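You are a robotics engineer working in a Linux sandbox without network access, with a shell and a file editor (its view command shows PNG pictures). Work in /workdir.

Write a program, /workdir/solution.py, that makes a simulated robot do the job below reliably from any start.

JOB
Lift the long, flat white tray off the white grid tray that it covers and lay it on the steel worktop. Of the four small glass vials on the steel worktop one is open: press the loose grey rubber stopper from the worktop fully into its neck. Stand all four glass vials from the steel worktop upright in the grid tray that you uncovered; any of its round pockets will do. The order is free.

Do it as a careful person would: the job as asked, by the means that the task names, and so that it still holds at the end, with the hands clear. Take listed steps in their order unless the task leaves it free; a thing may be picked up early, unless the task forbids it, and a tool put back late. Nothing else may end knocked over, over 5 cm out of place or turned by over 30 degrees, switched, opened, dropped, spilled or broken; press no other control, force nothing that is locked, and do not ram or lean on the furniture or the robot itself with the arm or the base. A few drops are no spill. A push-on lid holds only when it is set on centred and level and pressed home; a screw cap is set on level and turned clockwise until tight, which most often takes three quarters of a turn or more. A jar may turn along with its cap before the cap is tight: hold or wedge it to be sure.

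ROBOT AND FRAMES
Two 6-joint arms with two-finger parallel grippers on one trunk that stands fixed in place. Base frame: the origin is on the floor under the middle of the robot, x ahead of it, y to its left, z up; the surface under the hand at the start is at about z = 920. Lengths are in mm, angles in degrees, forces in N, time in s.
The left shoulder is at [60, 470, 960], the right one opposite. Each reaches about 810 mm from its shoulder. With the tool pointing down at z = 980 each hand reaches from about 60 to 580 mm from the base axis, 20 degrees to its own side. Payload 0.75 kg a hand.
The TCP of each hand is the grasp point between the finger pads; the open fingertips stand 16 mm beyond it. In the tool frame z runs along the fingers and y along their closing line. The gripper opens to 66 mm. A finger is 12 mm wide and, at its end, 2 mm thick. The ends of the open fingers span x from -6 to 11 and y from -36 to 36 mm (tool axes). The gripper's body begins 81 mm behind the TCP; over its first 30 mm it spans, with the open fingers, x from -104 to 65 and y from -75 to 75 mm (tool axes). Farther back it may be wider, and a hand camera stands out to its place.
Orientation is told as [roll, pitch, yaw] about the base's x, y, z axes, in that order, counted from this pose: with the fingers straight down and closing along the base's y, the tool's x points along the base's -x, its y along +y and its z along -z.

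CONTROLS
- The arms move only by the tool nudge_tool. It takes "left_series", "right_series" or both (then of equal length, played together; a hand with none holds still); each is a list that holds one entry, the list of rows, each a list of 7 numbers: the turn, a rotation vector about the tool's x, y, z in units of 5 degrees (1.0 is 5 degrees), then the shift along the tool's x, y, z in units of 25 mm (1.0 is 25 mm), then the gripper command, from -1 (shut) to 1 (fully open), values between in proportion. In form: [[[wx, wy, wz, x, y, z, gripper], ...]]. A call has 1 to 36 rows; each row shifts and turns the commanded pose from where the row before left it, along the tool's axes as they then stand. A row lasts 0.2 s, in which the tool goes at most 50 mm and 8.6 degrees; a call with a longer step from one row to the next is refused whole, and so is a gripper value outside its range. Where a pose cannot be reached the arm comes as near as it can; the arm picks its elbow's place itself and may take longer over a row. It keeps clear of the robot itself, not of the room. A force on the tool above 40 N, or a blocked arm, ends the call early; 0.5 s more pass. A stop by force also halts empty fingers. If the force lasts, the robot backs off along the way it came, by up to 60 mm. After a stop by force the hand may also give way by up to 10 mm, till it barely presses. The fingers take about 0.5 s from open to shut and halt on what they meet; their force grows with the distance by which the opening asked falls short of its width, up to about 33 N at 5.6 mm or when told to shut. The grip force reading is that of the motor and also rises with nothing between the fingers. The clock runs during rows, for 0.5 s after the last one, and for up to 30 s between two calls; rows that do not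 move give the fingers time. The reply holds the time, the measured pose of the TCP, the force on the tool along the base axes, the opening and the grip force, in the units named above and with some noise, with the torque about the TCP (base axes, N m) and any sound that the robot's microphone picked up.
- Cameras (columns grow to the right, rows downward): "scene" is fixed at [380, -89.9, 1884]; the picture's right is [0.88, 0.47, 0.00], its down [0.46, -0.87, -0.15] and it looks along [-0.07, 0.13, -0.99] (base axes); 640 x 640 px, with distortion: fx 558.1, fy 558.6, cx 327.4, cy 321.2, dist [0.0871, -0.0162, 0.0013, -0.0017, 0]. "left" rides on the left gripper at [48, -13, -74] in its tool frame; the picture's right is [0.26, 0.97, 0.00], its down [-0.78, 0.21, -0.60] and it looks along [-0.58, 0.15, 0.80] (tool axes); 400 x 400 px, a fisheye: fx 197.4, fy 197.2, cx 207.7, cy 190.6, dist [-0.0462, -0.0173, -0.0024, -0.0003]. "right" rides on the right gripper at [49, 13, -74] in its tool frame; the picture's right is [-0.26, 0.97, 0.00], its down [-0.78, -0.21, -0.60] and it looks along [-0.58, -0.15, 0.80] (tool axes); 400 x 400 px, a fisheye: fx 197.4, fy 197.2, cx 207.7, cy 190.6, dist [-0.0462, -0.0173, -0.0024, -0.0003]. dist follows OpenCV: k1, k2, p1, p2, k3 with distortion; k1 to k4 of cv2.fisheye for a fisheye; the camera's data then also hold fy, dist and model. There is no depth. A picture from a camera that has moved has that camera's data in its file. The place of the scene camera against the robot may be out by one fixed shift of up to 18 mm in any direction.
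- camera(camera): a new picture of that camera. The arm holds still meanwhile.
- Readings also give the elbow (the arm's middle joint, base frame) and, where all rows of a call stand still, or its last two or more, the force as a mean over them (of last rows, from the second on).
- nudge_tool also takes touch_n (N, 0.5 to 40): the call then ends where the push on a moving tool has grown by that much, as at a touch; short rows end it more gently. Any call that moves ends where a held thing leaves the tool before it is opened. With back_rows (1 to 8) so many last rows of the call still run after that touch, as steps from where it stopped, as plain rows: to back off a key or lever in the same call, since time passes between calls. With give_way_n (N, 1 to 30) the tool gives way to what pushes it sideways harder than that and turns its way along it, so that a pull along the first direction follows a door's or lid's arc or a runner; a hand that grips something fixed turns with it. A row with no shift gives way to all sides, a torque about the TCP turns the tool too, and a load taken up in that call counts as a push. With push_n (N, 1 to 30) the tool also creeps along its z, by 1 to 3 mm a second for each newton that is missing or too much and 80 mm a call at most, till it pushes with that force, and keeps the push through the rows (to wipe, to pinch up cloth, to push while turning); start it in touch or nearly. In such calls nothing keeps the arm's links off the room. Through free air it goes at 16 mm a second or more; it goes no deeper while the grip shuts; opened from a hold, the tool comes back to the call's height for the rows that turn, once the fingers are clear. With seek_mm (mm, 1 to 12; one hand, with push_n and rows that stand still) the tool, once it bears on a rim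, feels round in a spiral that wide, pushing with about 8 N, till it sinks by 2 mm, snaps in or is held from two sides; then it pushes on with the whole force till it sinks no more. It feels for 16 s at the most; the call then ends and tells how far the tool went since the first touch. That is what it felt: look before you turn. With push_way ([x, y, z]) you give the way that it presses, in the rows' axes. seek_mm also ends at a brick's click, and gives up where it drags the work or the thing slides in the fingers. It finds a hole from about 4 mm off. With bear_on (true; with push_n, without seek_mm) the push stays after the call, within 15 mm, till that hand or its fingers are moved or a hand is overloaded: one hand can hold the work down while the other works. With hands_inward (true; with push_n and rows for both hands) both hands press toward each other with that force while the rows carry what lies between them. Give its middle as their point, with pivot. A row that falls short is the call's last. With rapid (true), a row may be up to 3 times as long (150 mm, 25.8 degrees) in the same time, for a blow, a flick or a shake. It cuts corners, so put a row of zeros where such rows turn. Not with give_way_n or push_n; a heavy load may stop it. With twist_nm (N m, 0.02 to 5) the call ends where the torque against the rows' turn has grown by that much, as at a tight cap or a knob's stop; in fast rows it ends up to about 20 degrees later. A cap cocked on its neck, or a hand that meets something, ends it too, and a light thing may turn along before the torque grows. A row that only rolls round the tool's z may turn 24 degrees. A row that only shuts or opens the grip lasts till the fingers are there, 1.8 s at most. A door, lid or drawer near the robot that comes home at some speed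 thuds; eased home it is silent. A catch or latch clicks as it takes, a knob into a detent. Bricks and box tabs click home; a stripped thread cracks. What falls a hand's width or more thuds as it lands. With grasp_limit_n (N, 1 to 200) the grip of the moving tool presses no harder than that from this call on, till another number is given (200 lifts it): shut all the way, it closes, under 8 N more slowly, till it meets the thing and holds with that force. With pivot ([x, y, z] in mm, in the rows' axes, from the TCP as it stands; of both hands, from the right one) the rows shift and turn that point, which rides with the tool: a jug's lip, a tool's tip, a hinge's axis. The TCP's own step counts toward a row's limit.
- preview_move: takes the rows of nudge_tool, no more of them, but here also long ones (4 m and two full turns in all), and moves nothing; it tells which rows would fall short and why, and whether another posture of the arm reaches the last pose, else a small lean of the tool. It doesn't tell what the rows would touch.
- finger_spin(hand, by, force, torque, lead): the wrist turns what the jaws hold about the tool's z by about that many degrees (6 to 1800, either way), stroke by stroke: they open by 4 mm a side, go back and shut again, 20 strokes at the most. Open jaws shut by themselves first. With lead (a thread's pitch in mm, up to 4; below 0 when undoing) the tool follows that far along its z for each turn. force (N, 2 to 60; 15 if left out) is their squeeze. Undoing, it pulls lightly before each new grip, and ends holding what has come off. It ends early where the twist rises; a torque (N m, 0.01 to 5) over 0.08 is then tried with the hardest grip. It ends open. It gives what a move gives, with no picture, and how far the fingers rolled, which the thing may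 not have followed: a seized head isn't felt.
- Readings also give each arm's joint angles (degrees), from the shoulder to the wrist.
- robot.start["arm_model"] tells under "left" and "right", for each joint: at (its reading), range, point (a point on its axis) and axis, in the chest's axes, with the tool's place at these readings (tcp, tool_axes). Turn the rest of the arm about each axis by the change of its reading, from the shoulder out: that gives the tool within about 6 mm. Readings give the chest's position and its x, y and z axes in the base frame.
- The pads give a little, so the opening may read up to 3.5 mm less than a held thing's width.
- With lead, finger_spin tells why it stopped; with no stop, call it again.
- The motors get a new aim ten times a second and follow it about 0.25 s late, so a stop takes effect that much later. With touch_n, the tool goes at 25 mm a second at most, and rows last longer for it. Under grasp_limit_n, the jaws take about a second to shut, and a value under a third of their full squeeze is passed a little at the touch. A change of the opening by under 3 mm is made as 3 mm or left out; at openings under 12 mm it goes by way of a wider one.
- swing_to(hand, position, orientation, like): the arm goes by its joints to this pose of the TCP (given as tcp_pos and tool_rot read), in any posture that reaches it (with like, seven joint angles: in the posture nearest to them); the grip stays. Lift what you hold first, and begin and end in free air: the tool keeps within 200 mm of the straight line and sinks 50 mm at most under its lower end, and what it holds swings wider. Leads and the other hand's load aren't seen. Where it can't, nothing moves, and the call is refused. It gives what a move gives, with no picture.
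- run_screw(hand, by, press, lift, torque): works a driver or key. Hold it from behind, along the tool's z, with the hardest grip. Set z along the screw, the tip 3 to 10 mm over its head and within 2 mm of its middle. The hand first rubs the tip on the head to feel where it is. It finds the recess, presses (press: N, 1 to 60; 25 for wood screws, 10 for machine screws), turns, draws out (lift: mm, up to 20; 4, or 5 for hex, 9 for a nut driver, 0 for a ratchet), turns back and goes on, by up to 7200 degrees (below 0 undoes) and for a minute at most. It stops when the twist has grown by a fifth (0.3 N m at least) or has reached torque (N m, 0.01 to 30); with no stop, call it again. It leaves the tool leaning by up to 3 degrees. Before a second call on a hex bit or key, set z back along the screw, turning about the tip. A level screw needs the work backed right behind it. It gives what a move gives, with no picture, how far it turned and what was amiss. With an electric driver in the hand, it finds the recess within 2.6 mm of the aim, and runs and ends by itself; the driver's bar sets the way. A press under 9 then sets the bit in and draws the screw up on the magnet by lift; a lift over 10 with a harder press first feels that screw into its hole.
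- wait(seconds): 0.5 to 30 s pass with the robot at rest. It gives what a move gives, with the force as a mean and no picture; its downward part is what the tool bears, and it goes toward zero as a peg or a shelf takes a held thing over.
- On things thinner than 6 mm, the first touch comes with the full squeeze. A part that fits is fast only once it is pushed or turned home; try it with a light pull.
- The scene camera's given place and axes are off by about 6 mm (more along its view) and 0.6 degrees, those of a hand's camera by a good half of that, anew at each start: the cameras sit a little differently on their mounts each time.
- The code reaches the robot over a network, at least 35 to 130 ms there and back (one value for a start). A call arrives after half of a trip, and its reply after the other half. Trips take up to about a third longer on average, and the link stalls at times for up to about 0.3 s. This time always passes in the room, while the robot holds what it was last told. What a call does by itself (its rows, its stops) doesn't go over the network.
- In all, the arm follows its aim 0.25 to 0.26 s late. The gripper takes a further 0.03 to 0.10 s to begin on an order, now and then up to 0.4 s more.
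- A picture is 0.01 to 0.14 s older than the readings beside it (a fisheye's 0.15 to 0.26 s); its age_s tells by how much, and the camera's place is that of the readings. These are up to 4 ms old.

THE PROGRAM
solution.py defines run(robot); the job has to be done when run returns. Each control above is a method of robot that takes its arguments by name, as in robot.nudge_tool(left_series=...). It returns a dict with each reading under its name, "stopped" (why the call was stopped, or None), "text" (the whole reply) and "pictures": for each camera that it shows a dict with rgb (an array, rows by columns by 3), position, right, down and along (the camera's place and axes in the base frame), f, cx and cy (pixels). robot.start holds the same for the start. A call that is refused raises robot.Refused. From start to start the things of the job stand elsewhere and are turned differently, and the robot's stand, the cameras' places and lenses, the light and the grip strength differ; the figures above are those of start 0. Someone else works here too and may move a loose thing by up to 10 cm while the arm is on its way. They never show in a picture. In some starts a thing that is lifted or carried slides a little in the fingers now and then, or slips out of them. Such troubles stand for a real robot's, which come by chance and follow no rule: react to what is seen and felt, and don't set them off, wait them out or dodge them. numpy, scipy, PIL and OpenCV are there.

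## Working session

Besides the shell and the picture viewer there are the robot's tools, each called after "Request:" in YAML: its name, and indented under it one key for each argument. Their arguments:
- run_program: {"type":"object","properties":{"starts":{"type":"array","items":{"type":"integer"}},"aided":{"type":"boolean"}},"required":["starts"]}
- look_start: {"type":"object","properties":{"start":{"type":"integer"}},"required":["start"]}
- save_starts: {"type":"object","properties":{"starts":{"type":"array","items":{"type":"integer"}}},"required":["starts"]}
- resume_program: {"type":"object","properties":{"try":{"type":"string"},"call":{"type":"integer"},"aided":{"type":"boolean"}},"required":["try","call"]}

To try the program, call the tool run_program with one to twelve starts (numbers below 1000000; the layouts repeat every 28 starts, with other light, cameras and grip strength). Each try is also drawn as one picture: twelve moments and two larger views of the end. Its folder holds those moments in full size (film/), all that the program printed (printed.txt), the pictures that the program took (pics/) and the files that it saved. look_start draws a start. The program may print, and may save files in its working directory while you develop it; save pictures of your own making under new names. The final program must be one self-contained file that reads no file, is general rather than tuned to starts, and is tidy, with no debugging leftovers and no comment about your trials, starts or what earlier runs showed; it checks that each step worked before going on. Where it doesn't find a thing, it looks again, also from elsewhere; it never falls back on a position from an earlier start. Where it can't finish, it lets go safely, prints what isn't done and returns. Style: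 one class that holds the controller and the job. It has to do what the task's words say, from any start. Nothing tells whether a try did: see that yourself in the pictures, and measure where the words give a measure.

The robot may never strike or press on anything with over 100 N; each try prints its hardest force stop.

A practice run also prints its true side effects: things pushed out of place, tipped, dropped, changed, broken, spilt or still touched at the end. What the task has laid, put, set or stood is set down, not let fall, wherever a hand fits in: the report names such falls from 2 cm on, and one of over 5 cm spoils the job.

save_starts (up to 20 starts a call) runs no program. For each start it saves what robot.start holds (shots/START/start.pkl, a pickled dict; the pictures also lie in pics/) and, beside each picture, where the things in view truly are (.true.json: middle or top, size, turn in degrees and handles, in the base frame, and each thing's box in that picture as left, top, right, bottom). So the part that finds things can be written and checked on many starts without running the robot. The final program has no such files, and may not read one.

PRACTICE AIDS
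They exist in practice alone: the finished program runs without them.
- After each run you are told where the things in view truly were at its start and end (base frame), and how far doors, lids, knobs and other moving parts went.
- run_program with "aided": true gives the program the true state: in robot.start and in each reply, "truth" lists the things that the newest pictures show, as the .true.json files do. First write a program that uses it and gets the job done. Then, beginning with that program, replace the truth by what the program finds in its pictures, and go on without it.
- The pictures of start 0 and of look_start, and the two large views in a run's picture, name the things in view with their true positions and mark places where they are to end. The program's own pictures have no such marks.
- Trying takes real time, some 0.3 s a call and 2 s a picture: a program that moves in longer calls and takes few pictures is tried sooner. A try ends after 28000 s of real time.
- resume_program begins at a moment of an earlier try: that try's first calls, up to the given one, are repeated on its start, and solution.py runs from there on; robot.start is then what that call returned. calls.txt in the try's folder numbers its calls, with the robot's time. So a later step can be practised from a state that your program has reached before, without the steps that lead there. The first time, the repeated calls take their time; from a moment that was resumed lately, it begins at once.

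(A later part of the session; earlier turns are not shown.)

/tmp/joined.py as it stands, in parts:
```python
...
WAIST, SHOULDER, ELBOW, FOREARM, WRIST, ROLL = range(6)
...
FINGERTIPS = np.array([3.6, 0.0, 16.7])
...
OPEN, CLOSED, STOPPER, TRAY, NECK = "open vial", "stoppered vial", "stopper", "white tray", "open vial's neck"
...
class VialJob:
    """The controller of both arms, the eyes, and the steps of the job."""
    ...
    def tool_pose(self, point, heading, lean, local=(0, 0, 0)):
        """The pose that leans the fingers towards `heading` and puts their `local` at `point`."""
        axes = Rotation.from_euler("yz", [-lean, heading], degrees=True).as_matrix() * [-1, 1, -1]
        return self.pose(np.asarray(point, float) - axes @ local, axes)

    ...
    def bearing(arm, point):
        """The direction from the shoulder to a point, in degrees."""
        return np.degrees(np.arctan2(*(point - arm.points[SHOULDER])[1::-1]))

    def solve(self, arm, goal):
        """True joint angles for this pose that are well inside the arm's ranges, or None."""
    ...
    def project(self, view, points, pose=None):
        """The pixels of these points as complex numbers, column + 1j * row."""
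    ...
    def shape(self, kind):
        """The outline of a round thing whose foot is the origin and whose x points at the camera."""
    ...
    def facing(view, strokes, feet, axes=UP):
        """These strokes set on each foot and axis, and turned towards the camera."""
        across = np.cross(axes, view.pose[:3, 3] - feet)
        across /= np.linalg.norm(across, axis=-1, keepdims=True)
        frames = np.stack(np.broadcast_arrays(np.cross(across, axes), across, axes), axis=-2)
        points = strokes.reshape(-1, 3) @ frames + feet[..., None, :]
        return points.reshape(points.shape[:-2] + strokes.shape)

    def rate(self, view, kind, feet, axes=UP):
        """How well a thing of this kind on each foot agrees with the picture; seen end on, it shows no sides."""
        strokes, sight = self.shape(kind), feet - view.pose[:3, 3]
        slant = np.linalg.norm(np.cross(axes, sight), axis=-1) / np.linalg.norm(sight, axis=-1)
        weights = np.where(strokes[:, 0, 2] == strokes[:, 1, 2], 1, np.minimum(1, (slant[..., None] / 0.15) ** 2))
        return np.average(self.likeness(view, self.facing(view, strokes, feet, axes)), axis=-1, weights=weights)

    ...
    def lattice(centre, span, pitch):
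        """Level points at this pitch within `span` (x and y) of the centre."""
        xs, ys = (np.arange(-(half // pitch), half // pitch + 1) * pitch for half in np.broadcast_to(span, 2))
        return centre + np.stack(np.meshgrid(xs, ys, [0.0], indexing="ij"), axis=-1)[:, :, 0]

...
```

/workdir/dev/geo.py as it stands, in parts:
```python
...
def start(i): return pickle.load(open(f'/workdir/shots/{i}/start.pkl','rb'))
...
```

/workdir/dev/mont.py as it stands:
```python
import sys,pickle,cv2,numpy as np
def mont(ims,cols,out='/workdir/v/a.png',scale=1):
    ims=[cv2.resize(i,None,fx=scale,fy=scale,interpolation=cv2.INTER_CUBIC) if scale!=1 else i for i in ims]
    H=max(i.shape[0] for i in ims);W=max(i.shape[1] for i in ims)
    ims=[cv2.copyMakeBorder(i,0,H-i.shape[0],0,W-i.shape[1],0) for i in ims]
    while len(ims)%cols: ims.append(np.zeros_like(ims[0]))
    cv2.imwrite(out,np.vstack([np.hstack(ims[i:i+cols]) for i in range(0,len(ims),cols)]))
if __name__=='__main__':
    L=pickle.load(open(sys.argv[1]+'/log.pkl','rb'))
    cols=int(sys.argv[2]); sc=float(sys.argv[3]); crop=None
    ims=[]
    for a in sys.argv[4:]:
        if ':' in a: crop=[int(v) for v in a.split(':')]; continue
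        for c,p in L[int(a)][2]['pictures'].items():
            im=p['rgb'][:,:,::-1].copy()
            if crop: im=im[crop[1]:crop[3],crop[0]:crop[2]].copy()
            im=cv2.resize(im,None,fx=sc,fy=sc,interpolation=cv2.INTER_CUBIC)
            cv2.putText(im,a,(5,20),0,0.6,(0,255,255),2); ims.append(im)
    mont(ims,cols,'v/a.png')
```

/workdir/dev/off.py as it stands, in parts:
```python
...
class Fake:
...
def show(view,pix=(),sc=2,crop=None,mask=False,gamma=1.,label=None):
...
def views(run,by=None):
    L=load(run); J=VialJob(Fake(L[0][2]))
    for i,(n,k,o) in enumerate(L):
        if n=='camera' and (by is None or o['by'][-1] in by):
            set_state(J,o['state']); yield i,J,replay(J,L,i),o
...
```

View /workdir/v/a.png

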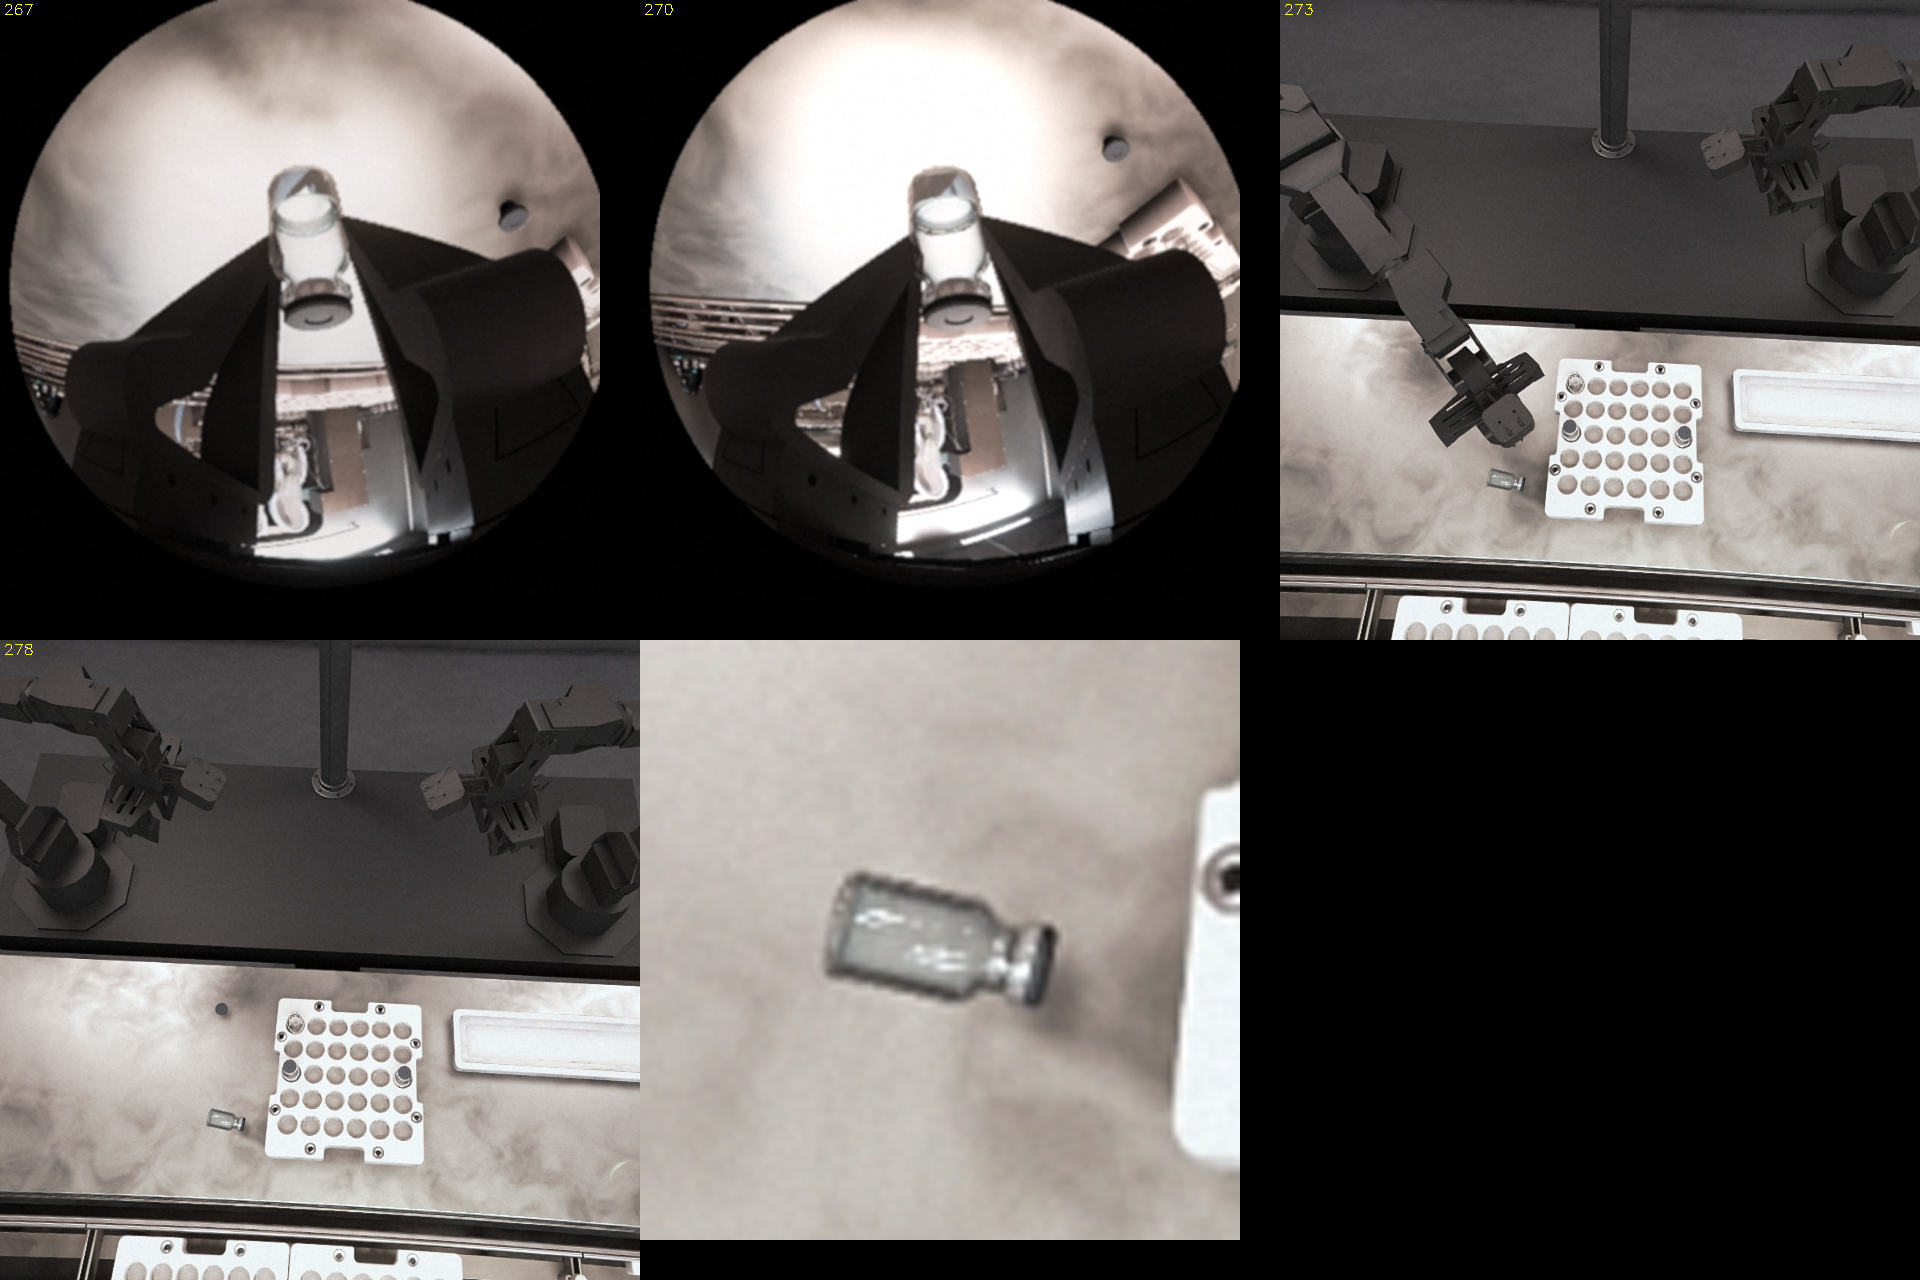

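```bash
cd /workdir && cat > /tmp/a.py <<'E'
exec(open('/workdir/dev/off.py').read())
J=VialJob(Fake(start(0))); arm=J.arms['right']; sh=arm.points[SHOULDER]; print(sh, np.degrees(arm.limits))
for lean in (50,-40):
  print('lean',lean)
  for d in (330,380,430,480,530,580,630):
    p=np.r_[sh[:2]+d*np.array([np.cos(.7),np.sin(.7)]),935.]; row=[]
    for swing in range(-150,151,30):
        q=J.solve(arm,J.tool_pose(p,J.bearing(arm,p)+swing,lean,FINGERTIPS))
        row.append('      -        ' if q is None else '%4.0f,%4.0f,%4.0f '%tuple(np.degrees(q[3:])))
    print(d,'|'.join(row))
# low points of the forearm / wrist
E
python3 /tmp/a.py; cat > /tmp/b.py <<'E'
exec(open('/workdir/dev/off.py').read())
ims=[]
for run,idx in (('047_start510',278),('030_start8',None)):
    for i,J,v,o in views(run,['locate_grid']):
        T=[t for t in o['truth'] if 'vial' in t['name'] and t.get('tilt',0)>60]
        if not T: continue
        print(run,i,T); c=np.array(T[0]['centre']); best=[]
        for a in np.radians(np.arange(0,360,5)):
            ax=np.array([np.cos(a),np.sin(a),0]); feet=J.lattice(np.r_[c[:2],932.5]-24*ax,10,1).reshape(-1,3)
            s=J.rate(v,CLOSED,feet,ax); best.append((s.max(),np.degrees(a),feet[s.argmax()],ax))
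        print([round(b[0],2) for b in best]); s,a,f,ax=max(best,key=lambda b:b[0])
        p=J.project(v,c); ims.append(show(v,[J.project(v,J.facing(v,J.shape(CLOSED),f,ax).mean(1))],sc=12,crop=(p.real-25,p.imag-25,p.real+25,p.imag+25)))
        break
mont(ims,2)
E
python3 /tmp/b.py
```

```text
[  60.1 -470.   960.2] [[-175.  175.]
 [-104.   70.]
 [   2.  178.]
 [-175.  175.]
 [-105.  126.]
 [-175.  175.]]
lean 50
330  -17, 115, 159 | -31, 102, 143 | -43,  86, 131 | -57,  66, 121 | -71,  41, 106 |      -        |  71,  41,-106 |      -        |      -        |      -        |      -        
380       -        | -33, 106, 139 | -45,  87, 127 | -58,  65, 117 | -72,  37, 105 |      -        |  72,  37,-105 |      -        |      -        |      -        |      -        
430       -        | -35, 112, 133 | -46,  89, 122 | -57,  64, 112 | -71,  35, 101 |      -        |  71,  35,-101 |  57,  64,-112 |      -        |      -        |      -        
480       -        |      -        | -46,  92, 116 | -57,  64, 107 | -68,  35,  96 |      -        |  68,  35, -96 |  57,  64,-107 |      -        |      -        |      -        
530       -        |      -        | -47,  97, 108 | -55,  66, 101 | -63,  35,  89 |      -        |  63,  35, -89 |  55,  66,-101 |  47,  97,-108 |      -        |      -        
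580       -        |      -        |      -        | -53,  69,  94 | -57,  36,  80 |      -        |  57,  36, -80 |  53,  69, -94 |      -        |      -        |      -        
630       -        |      -        |      -        | -50,  74,  84 | -50,  39,  71 |      -        |  50,  39, -71 |  50,  74, -85 |      -        |      -        |      -        
lean -40
330   50,  39,  96 |  46,  62,  70 |  37,  80,  54 |  26,  95,  38 |  14, 106,  20 |  -0, 110,  -0 | -14, 106, -20 | -26,  95, -38 | -37,  80, -54 | -46,  62, -70 | -50,  39, -96 
380   50,  37,  98 |  47,  61,  74 |  38,  82,  58 |  27,  99,  42 |  15, 112,  23 |  -0, 118,  -0 | -15, 112, -23 | -27,  99, -42 | -38,  82, -58 | -47,  61, -74 | -50,  37, -98 
430   48,  36, 102 |  46,  61,  78 |  38,  84,  62 |  29, 105,  47 |      -        |      -        |      -        | -29, 105, -47 | -38,  84, -62 | -46,  61, -78 | -48,  36,-102 
480   45,  37, 107 |  45,  63,  83 |  38,  88,  67 |  31, 113,  53 |      -        |      -        |      -        | -31, 113, -53 | -38,  88, -67 | -45,  63, -83 | -45,  37,-107 
530   41,  39, 113 |  43,  66,  88 |  39,  94,  74 |      -        |      -        |      -        |      -        |      -        | -39,  94, -74 | -43,  66, -88 | -41,  39,-113 
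580   37,  42, 119 |  41,  70,  95 |      -        |      -        |      -        |      -        |      -        |      -        |      -        | -41,  70, -95 |      -        
630   33,  47, 126 |  39,  79, 104 |      -        |      -        |      -        |      -        |      -        |      -        |      -        | -39,  79,-104 |      -        
047_start510 278 [{'name': 'stoppered vial', 'centre': [499.0, -122.0, 931.0], 'size': [25.0, 25.0, 48.0], 'yaw': -14.0, 'tilt': 93, 'foot_top_z': [912.0, 950.0]}]
[np.float64(0.1), np.float64(0.06), np.float64(0.08), np.float64(0.07), np.float64(0.08), np.float64(0.07), np.float64(0.14), np.float64(0.1), np.float64(0.14), np.float64(0.17), np.float64(0.17), np.float64(0.18), np.float64(0.3), np.float64(0.39), np.float64(0.42), np.float64(0.59), np.float64(0.81), np.float64(0.68), np.float64(0.51), np.float64(0.42), np.float64(0.33), np.float64(0.26), np.float64(0.2), np.float64(0.17), np.float64(0.19), np.float64(0.2), np.float64(0.19), np.float64(0.2), np.float64(0.24), np.float64(0.27), np.float64(0.29), np.float64(0.26), np.float64(0.28), np.float64(0.29), np.float64(0.29), np.float64(0.29), np.float64(0.28), np.float64(0.22), np.float64(0.17), np.float64(0.18), np.float64(0.16), np.float64(0.16), np.float64(0.16), np.float64(0.14), np.float64(0.15), np.float64(0.18), np.float64(0.22), np.float64(0.23), np.float64(0.24), np.float64(0.28), np.float64(0.42), np.float64(0.57), np.float64(0.56), np.float64(0.51), np.float64(0.47), np.float64(0.39), np.float64(0.32), np.float64(0.24), np.float64(0.21), np.float64(0.15), np.float64(0.13), np.float64(0.12), np.float64(0.13), np.float64(0.16), np.float64(0.22), np.float64(0.26), np.float64(0.23), np.float64(0.19), np.float64(0.16), np.float64(0.14), np.float64(0.14), np.float64(0.13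)]
030_start8 256 [{'name': 'stoppered vial', 'centre': [369.0, -151.0, 931.0], 'size': [25.0, 25.0, 48.0], 'yaw': -159.0, 'tilt': 93, 'foot_top_z': [912.0, 950.0]}]
[np.float64(0.39), np.float64(0.38), np.float64(0.4), np.float64(0.41), np.float64(0.43), np.float64(0.39), np.float64(0.38), np.float64(0.35), np.float64(0.31), np.float64(0.29), np.float64(0.26), np.float64(0.21), np.float64(0.23), np.float64(0.25), np.float64(0.24), np.float64(0.24), np.float64(0.23), np.float64(0.22), np.float64(0.3), np.float64(0.39), np.float64(0.51), np.float64(0.55), np.float64(0.56), np.float64(0.53), np.float64(0.48), np.float64(0.37), np.float64(0.28), np.float64(0.25), np.float64(0.24), np.float64(0.19), np.float64(0.2), np.float64(0.2), np.float64(0.21), np.float64(0.2), np.float64(0.19), np.float64(0.22), np.float64(0.21), np.float64(0.2), np.float64(0.18), np.float64(0.22), np.float64(0.26), np.float64(0.23), np.float64(0.19), np.float64(0.18), np.float64(0.21), np.float64(0.23), np.float64(0.26), np.float64(0.27), np.float64(0.23), np.float64(0.21), np.float64(0.23), np.float64(0.24), np.float64(0.27), np.float64(0.27), np.float64(0.3), np.float64(0.3), np.float64(0.3), np.float64(0.32), np.float64(0.43), np.float64(0.42), np.float64(0.4), np.float64(0.32), np.float64(0.28), np.float64(0.27), np.float64(0.28), np.float64(0.24), np.float64(0.22), np.float64(0.25), np.float64(0.25), np.float64(0.26), np.float64(0.29), np.float64(0.37)]
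```

View /workdir/v/a.png

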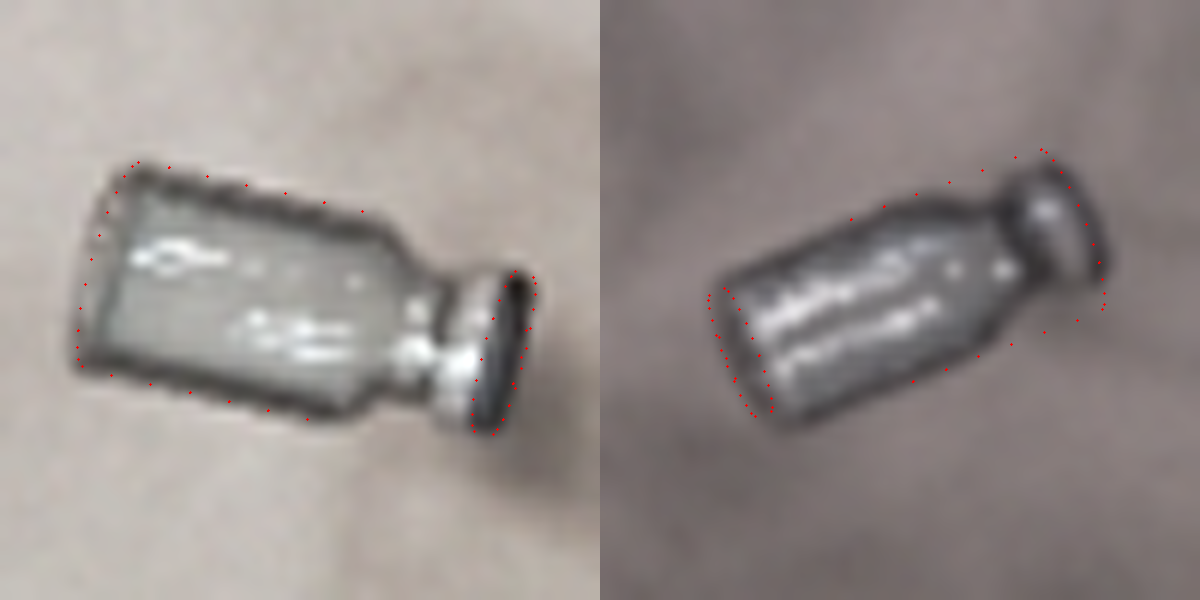

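```bash
cd /workdir; cat src/00_head.py src/10_motion.py
```

```text
"""Uncover the grid tray, stopper the open vial and stand all four vials in the grid.

Lengths are in mm and poses are 4x4 matrices in the base frame. The arms' readings are off by
some degrees, so each arm is first calibrated on the grid tray's pockets and each hand camera on
its own fingers. Things are found from above, then measured from close by just before use.
"""
from itertools import chain
from types import SimpleNamespace

import cv2
import numpy as np
from scipy import ndimage, optimize
from scipy.spatial.transform import Rotation

HANDS = ("left", "right")
UP = np.array([0.0, 0.0, 1.0])
JOINTS = [0, 1, 3, 4, 5, 6]
WAIST, SHOULDER, ELBOW, FOREARM, WRIST, ROLL = range(6)
# How far a joint's aim lies from the joint while it turns backward and forward (degrees).
SLACK = [[-0.22, -2.5, -0.4, -0.25, -0.38, -0.3], [0.22, -0.4, 0.5, 0.25, 0.38, 0.3]]
SHAKE = [0.6, 0, 0, 0, 1.2, 0]
ARM_LENGTH = 594.0
WRIST_CENTRE = np.array([0.0, 0.0, -200.0])
FULL_OPENING = 66.0
# Cross-sections of a finger in the tool frame: z, x from and to, y from and to beyond the opening.
FINGER = np.array([[16.7, -1.1, 8.5, 0, 2.8], [-6, -9.3, 13, 2.2, 12.1], [-22, -15, 15, 3.8, 22],
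                   [-36, -20, 17, 5.2, 32], [-50, -25, 19, 6.6, 44], [-66, -31, 22, 8.2, 48]])
FINGERTIPS = np.array([3.6, 0.0, 16.7])
FINGER_TAPER = 0.1

WORKTOP = 920.0
WORK_CENTRE, WORK_HALF = np.array([450.0, 50.0]), np.array([250.0, 670.0])
TRAVEL_HEIGHT = WORKTOP + 100
GRID_HALF, GRID_HEIGHT = np.array([116.0, 110.0]), 28.0
GRID_TOP, GRID_YAWS = WORKTOP + GRID_HEIGHT, range(-88, 90, 4)
TRAY_HALF, TRAY_HEIGHT, TRAY_RIM, TRAY_WALL = np.array([47.0, 161.0]), 18.0, 9.5, 20.0
POCKETS = np.array([[36.4 * row, 32.5 * (column - 2.5), 0] for row in range(-2, 3) for column in range(6)])
POCKET_RADIUS, POCKET_DEPTH = 14.4, 16.0
OPEN, CLOSED, STOPPER, TRAY, NECK = "open vial", "stoppered vial", "stopper", "white tray", "open vial's neck"
KINDS = OPEN, CLOSED, STOPPER
AT_START, AT_END = {OPEN: 1, CLOSED: 3, STOPPER: 1}, {OPEN: 0, CLOSED: 4, STOPPER: 0}
VIAL_RADIUS, VIAL_HEIGHT = 12.5, 48.0
STOPPER_RADIUS, STOPPER_HEIGHT, FLANGE = 9.5, 10.0, 3.0
HEIGHT = {OPEN: VIAL_HEIGHT, CLOSED: VIAL_HEIGHT + FLANGE, STOPPER: STOPPER_HEIGHT, TRAY: TRAY_HEIGHT}
# How high above its foot the fingertips take a thing, and their opening around it and on it.
GRIP = {OPEN: 22.0, CLOSED: 22.0, STOPPER: 6.3, TRAY: 5.0}
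AROUND = {OPEN: 40.0, CLOSED: 40.0, STOPPER: 34.0, TRAY: 42.0}
SQUEEZE = {OPEN: 9.0, CLOSED: 9.0, STOPPER: 11.0, TRAY: 13.0}
# A stopper that only rests in the neck stands this much higher than one that is pressed home.
PROUD = 2.0
# Views of the grid for calibration: swing and least lean (degrees), and distance.
VIEWPOINTS = [(0, 20, 135), (-30, 20, 110), (25, 15, 125), (-15, 10, 100), (10, 35, 120)]
ROUNDS, SETBACKS = 30, 8

Setback = RuntimeError


class VialJob:
    """The controller of both arms, the eyes, and the steps of the job."""

    def __init__(self, robot):
        self.robot = robot
        self.reading = robot.start
        self.arms = {hand: self.describe_arm(hand) for hand in HANDS}
        self.scene_correction = np.eye(4)
        self.grid = self.tray = None
        self.things, self.mistaken, self.used_pockets = [], [], []
        self.empty_pockets = self.stoppered = None
        self.snapped = False

    @property
    def worktop(self):
        return self.grid[2, 3] - GRID_HEIGHT

    # ---------------------------------------------------------------- geometry

    @staticmethod
    def turn(vector):
        return cv2.Rodrigues(np.asarray(vector, float))[0]

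    @staticmethod
    def turn_vector(matrix):
        return Rotation.from_matrix(matrix).as_rotvec()

    @staticmethod
    def pose(position, axes):
        u, _, vt = np.linalg.svd(np.asarray(axes, float))
        result = np.eye(4)
        result[:3, :3], result[:3, 3] = u @ vt, position
        return result

    @staticmethod
    def apply(pose, points):
        return np.asarray(points, float) @ pose[:3, :3].T + pose[:3, 3]

    @staticmethod
    def shifted(pose, by):
        result = pose.copy()
        result[:3, 3] += by
        return result

    def tool_pose(self, point, heading, lean, local=(0, 0, 0)):
        """The pose that leans the fingers towards `heading` and puts their `local` at `point`."""
        axes = Rotation.from_euler("yz", [-lean, heading], degrees=True).as_matrix() * [-1, 1, -1]
        return self.pose(np.asarray(point, float) - axes @ local, axes)

    def between(self, start, goal, share):
        turn = self.turn_vector(goal[:3, :3] @ start[:3, :3].T)
        position = start[:3, 3] + share * (goal[:3, 3] - start[:3, 3])
        return self.pose(position, self.turn(share * turn) @ start[:3, :3])

    def gap(self, start, goal):
        """The distance (mm) and the angle (degrees) between two poses."""
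        angle = np.linalg.norm(self.turn_vector(goal[:3, :3] @ start[:3, :3].T))
        return np.linalg.norm(goal[:3, 3] - start[:3, 3]), np.degrees(angle)

    # ---------------------------------------------------------------- kinematics

    def describe_arm(self, hand):
        model = self.reading["arm_model"][hand]
        chest = np.array(self.reading["chest position"])
        axes = np.array(model["axis"])[JOINTS]
        tool = self.pose(chest + model["tcp"], np.transpose(model["tool_axes"]))
        camera = np.linalg.inv(tool) @ self.camera_pose(self.reading["pictures"][hand])
        return SimpleNamespace(
            hand=hand, rest=np.radians(model["at"])[JOINTS], limits=np.radians(model["range"])[JOINTS],
            points=chest + np.array(model["point"])[JOINTS], tool=tool,
            axes=axes / np.linalg.norm(axes, axis=1, keepdims=True), camera=camera, mount=camera,
            mount_by_fingers=camera, offsets=np.zeros(6), slack=np.radians(SLACK), aim=None, opening=FULL_OPENING,
            sightings=[], load=None)

    def camera_pose(self, picture):
        return self.pose(picture["position"],
                         np.transpose([picture["right"], picture["down"], picture["along"]]))

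    def forward(self, arm, angles):
        """The tool's pose and the Jacobian at these joint angles."""
        frame = np.eye(4)
        points, axes = np.zeros((6, 3)), np.zeros((6, 3))
        for j in range(6):
            points[j], axes[j] = self.apply(frame, arm.points[j]), frame[:3, :3] @ arm.axes[j]
            link = np.eye(4)
            link[:3, :3] = self.turn(arm.axes[j] * (angles[j] - arm.rest[j]))
            link[:3, 3] = arm.points[j] - link[:3, :3] @ arm.points[j]
            frame = frame @ link
        tool = frame @ arm.tool
        return tool, np.vstack([np.cross(axes, tool[:3, 3] - points).T, axes.T])

    def inverse(self, arm, goal, angles):
        """The joint angles near `angles` that give this pose, or None."""
        angles = np.array(angles)
        for _ in range(40):
            tool, jacobian = self.forward(arm, angles)
            error = np.r_[goal[:3, 3] - tool[:3, 3], self.turn_vector(goal[:3, :3] @ tool[:3, :3].T)]
            if np.abs(error[:3]).max() < 0.01 and np.abs(error[3:]).max() < 1e-4:
                return angles
            step = np.linalg.lstsq(jacobian, error, rcond=None)[0]
            angles += step * min(1.0, 0.25 / np.abs(step).max())
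        return None

    def read_angles(self, arm):
        """The joint angles as read, made finer with the tool's read pose."""
        coarse = np.radians(self.reading[f"{arm.hand}_joint angles"])[JOINTS]
        axes = Rotation.from_euler("xyz", self.reading[f"{arm.hand}_tool_rot"], degrees=True).as_matrix()
        fine = self.inverse(arm, self.pose(self.reading[f"{arm.hand}_tcp_pos"], axes * [-1, 1, -1]), coarse)
        return coarse if fine is None else fine

    def angles(self, arm):
        """The true joint angles."""
        return self.read_angles(arm) + arm.offsets

    def where(self, arm):
        """The tool's true pose."""
        return self.forward(arm, self.angles(arm))[0]

    def tool_point(self, arm, angles, local):
        """Where the tool's point `local` is at these angles, and how each joint moves it."""
        tool, jacobian = self.forward(arm, angles)
        point = self.apply(tool, local)
        return point, jacobian[:3] + np.cross(jacobian[3:].T, point - tool[:3, 3]).T

    def at_height(self, arm, angles, local, height):
        """These angles with the shoulder turned until the tool's point `local` is at `height`."""
        angles = angles.copy()
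        for _ in range(3):
            point, jacobian = self.tool_point(arm, angles, local)
            angles[SHOULDER] += (height - point[2]) / jacobian[2, SHOULDER]
        return angles

    @staticmethod
    def bearing(arm, point):
        """The direction from the shoulder to a point, in degrees."""
        return np.degrees(np.arctan2(*(point - arm.points[SHOULDER])[1::-1]))

    def solve(self, arm, goal):
        """True joint angles for this pose that are well inside the arm's ranges, or None."""
        if np.linalg.norm(self.apply(goal, WRIST_CENTRE) - arm.points[SHOULDER]) > ARM_LENGTH:
            return None
        angles = np.radians([0.0, 25, 55, 0, 85, 0])
        swing = self.bearing(arm, goal[:3, 3]) - self.bearing(arm, arm.tool[:3, 3])
        angles[WAIST] = arm.rest[WAIST] + np.radians(swing) * arm.axes[WAIST, 2]
        angles = self.inverse(arm, goal, angles)
        if angles is None:
            return None
        read, room = angles - arm.offsets, np.radians([5, 5, 28, 80, 125, 60])
        inside = (read > arm.limits[:, 0] + room).all() and (read < arm.limits[:, 1] - np.radians(5)).all()
        return angles if inside else None

    # ---------------------------------------------------------------- motion

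    def send(self, arm, aims, grips=None, **options):
        """Command a row for each of these joint aims; False if the arm was stopped."""
        rows, last = [], self.forward(arm, arm.aim)[0]
        for aim, opening in zip(aims, grips or [arm.opening] * len(aims)):
            goal = self.forward(arm, aim)[0]
            distance, angle = self.gap(last, goal)
            parts, start = int(max(distance / 48, angle / 8.2)) + 1, last
            for part in range(1, parts + 1):
                stop = self.between(start, goal, part / parts)
                step = np.linalg.inv(last) @ stop
                rows.append([*np.degrees(self.turn_vector(step[:3, :3])) / 5, *step[:3, 3] / 25,
                             2 * opening / FULL_OPENING - 1])
                last = stop
            arm.aim, arm.opening = aim.copy(), opening
        for first in range(0, len(rows), 36):
            series = {f"{arm.hand}_series": [np.array(rows[first:first + 36]).tolist()]}
            self.reading = self.robot.nudge_tool(**series, **options)
            self.snapped |= "snap" in self.reading["text"]
            if self.reading["stopped"] or "out of reach" in self.reading["text"]:
                self.relax(arm)
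                return False
        return True

    def relax(self, arm):
        """Put the aim amid each joint's slack, where the arm stands still and presses on nothing."""
        arm.aim = self.read_angles(arm) + arm.slack.mean(axis=0)
        goal = self.forward(arm, arm.aim)[0]
        angles = Rotation.from_matrix(goal[:3, :3] * [-1, 1, -1]).as_euler("xyz", degrees=True)
        self.reading = self.robot.swing_to(hand=arm.hand, position=goal[:3, 3].tolist(),
                                           orientation=angles.tolist())

    def grip(self, arm, *openings):
        """Order these openings one after the other; gives the width that the fingers reach."""
        openings = [*openings, openings[-1], openings[-1]]
        self.send(arm, [arm.aim] * len(openings), openings)
        return self.width(arm)

    def width(self, arm):
        return self.reading[f"{arm.hand}_gripper_width"]

    def follow(self, arm, path):
        """Lead the joints along `path`, taking up their slack, and leave them relaxed at its end."""
        path = np.vstack([self.angles(arm), path]) - arm.offsets
        middle = arm.slack.mean(axis=0)
        leads, run, lead = [], np.zeros(6), middle
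        for step in np.diff(path, axis=0):
            moving = np.abs(step) > np.radians(0.004)
            lead = np.where(moving, np.where(step > 0, arm.slack[1], arm.slack[0]), lead)
            run = np.where(step * run < 0, step, run + step)
            leads.append(lead)
        aims = [path[0] + (leads[0] + 2 * middle) / 3, path[0] + (5 * leads[0] + middle) / 6]
        aims += list(path[1:] + leads)
        aims += [aims[-1], path[-1] + (lead + middle) / 2, path[-1] + middle]
        if not self.send(arm, aims):
            raise Setback("the arm was stopped on its way")
        missed = np.clip(path[-1] - self.read_angles(arm), -0.01, 0.01) * (np.abs(run) > np.radians(2))
        arm.slack += 0.2 * missed

    def shares(self, start, goal, speed):
        """How far along a smooth move between two poses each row is, at `speed` mm a row."""
        distance, angle = self.gap(start, goal)
        count = int(1.5 * max(distance / speed, angle / 7)) + 3
        return (1 - np.cos(np.pi * np.arange(1, count + 1) / count)) / 2

    def carry(self, arm, goal, speed=22.0):
        """Move the tool in a straight line to this pose."""
        path = [self.angles(arm)]
        start = self.forward(arm, path[0])[0]
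        for share in self.shares(start, goal, speed):
            path.append(self.inverse(arm, self.between(start, goal, share), path[-1]))
            if path[-1] is None:
                raise Setback("a straight move leaves the arm's reach")
        self.follow(arm, path[1:])

    def travel(self, arm, goal):
        """Go to these joint angles: up first, then across above everything, and down last."""
        def lifted(angles):
            height = self.tool_point(arm, angles, FINGERTIPS)[0][2]
            return self.at_height(arm, angles, FINGERTIPS, max(height, TRAVEL_HEIGHT))

        start, path = self.angles(arm), []
        corners = [start, lifted(start), lifted(goal), goal]
        for leg, (first, last) in enumerate(zip(corners, corners[1:])):
            if np.abs(last - first).max() > 1e-3:
                shares = self.shares(self.forward(arm, first)[0], self.forward(arm, last)[0], 36 if leg == 1 else 20)
                steps = [first + share * (last - first) for share in shares]
                path += [lifted(step) for step in steps] if leg == 1 else steps
        if path:
            self.follow(arm, path)

    def park(self):
        """Draw both hands back, clear of the worktop and of the view from above."""
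        for arm in self.arms.values():
            spot = np.array([130.0, np.sign(arm.points[SHOULDER, 1]) * 230, WORKTOP + 200])
            if np.linalg.norm(self.where(arm)[:3, 3] - spot) > 30:
                self.travel(arm, self.solve(arm, self.tool_pose(spot, self.bearing(arm, spot), 0)))
                self.relax(arm)

    def line_up(self, arm, local, target, tolerance=0.5):
        """Shift the hand until lowering it would bring the tool's point `local` onto `target`.

        The waist and the wrist do the shifting, with a dying shake that frees them from friction.
        Each try ends a little off at random, so later tries correct less and ask for less.
        """
        joints, tries = [WAIST, WRIST], np.zeros(6)
        base = self.read_angles(arm) + arm.slack.mean(axis=0)
        for attempt in range(12):
            landing, jacobian = self.tool_point(arm, self.at_height(arm, self.angles(arm), local, target[2]), local)
            miss, allowed = (target - landing)[:2], tolerance + 0.08 * attempt
            if np.linalg.norm(miss) < allowed:
                return
            change = np.zeros(6)
            change[joints] = np.linalg.solve(jacobian[:2, joints], miss)
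            needed = np.abs(change) * np.linalg.norm(jacobian[:2], axis=0) > 0.7 * allowed
            if not needed.any():
                return
            tries += needed
            base = base + needed * change * np.where(tries > 1, 0.5, 1.0)
            aim, shake = np.where(needed, base, arm.aim), np.radians(SHAKE) * needed
            self.send(arm, [aim + shake * (1 - row / 8) * (-1) ** row for row in range(9)])
        raise Setback("the hand could not be lined up")

    def go_to_height(self, arm, local, height, tolerance=0.6, wary=9.0):
        """Raise or lower the tool's point `local` by the shoulder alone, which hardly shifts it.

        The last `wary` mm of a way down go in small steps and end at a light touch.
        Gives by how much the point stays above `height`.
        """
        def remaining():
            point, jacobian = self.tool_point(arm, self.angles(arm), local)
            return point[2] - height, -jacobian[2, SHOULDER]

        above, lever = remaining()
        down, goal = above > 0, arm.aim.copy()
        lead = arm.slack[int(down), SHOULDER]
        step, free_lag = max(0, above - wary) if down else above, lead * lever + 7
        goal[SHOULDER] = self.read_angles(arm)[SHOULDER] + lead
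        for _ in range(20 if down else 4):
            if (above if down else -above) < tolerance:
                break
            goal[SHOULDER] += step / lever
            count = int(abs(goal - arm.aim)[SHOULDER] * lever / 6) + 2
            shares = np.sin(np.pi / 2 * np.arange(1, count + 1) / count)
            if not self.send(arm, [arm.aim + share * (goal - arm.aim) for share in shares]):
                break
            before, (above, lever) = above, remaining()
            lag = (goal - self.read_angles(arm))[SHOULDER] * lever
            if 1 < step <= 2.5 and before - above > 0.75 * step:
                free_lag = lag
            if down and lag > free_lag + 4:
                break
            step = min(2.5, above)
        return remaining()[0]
```

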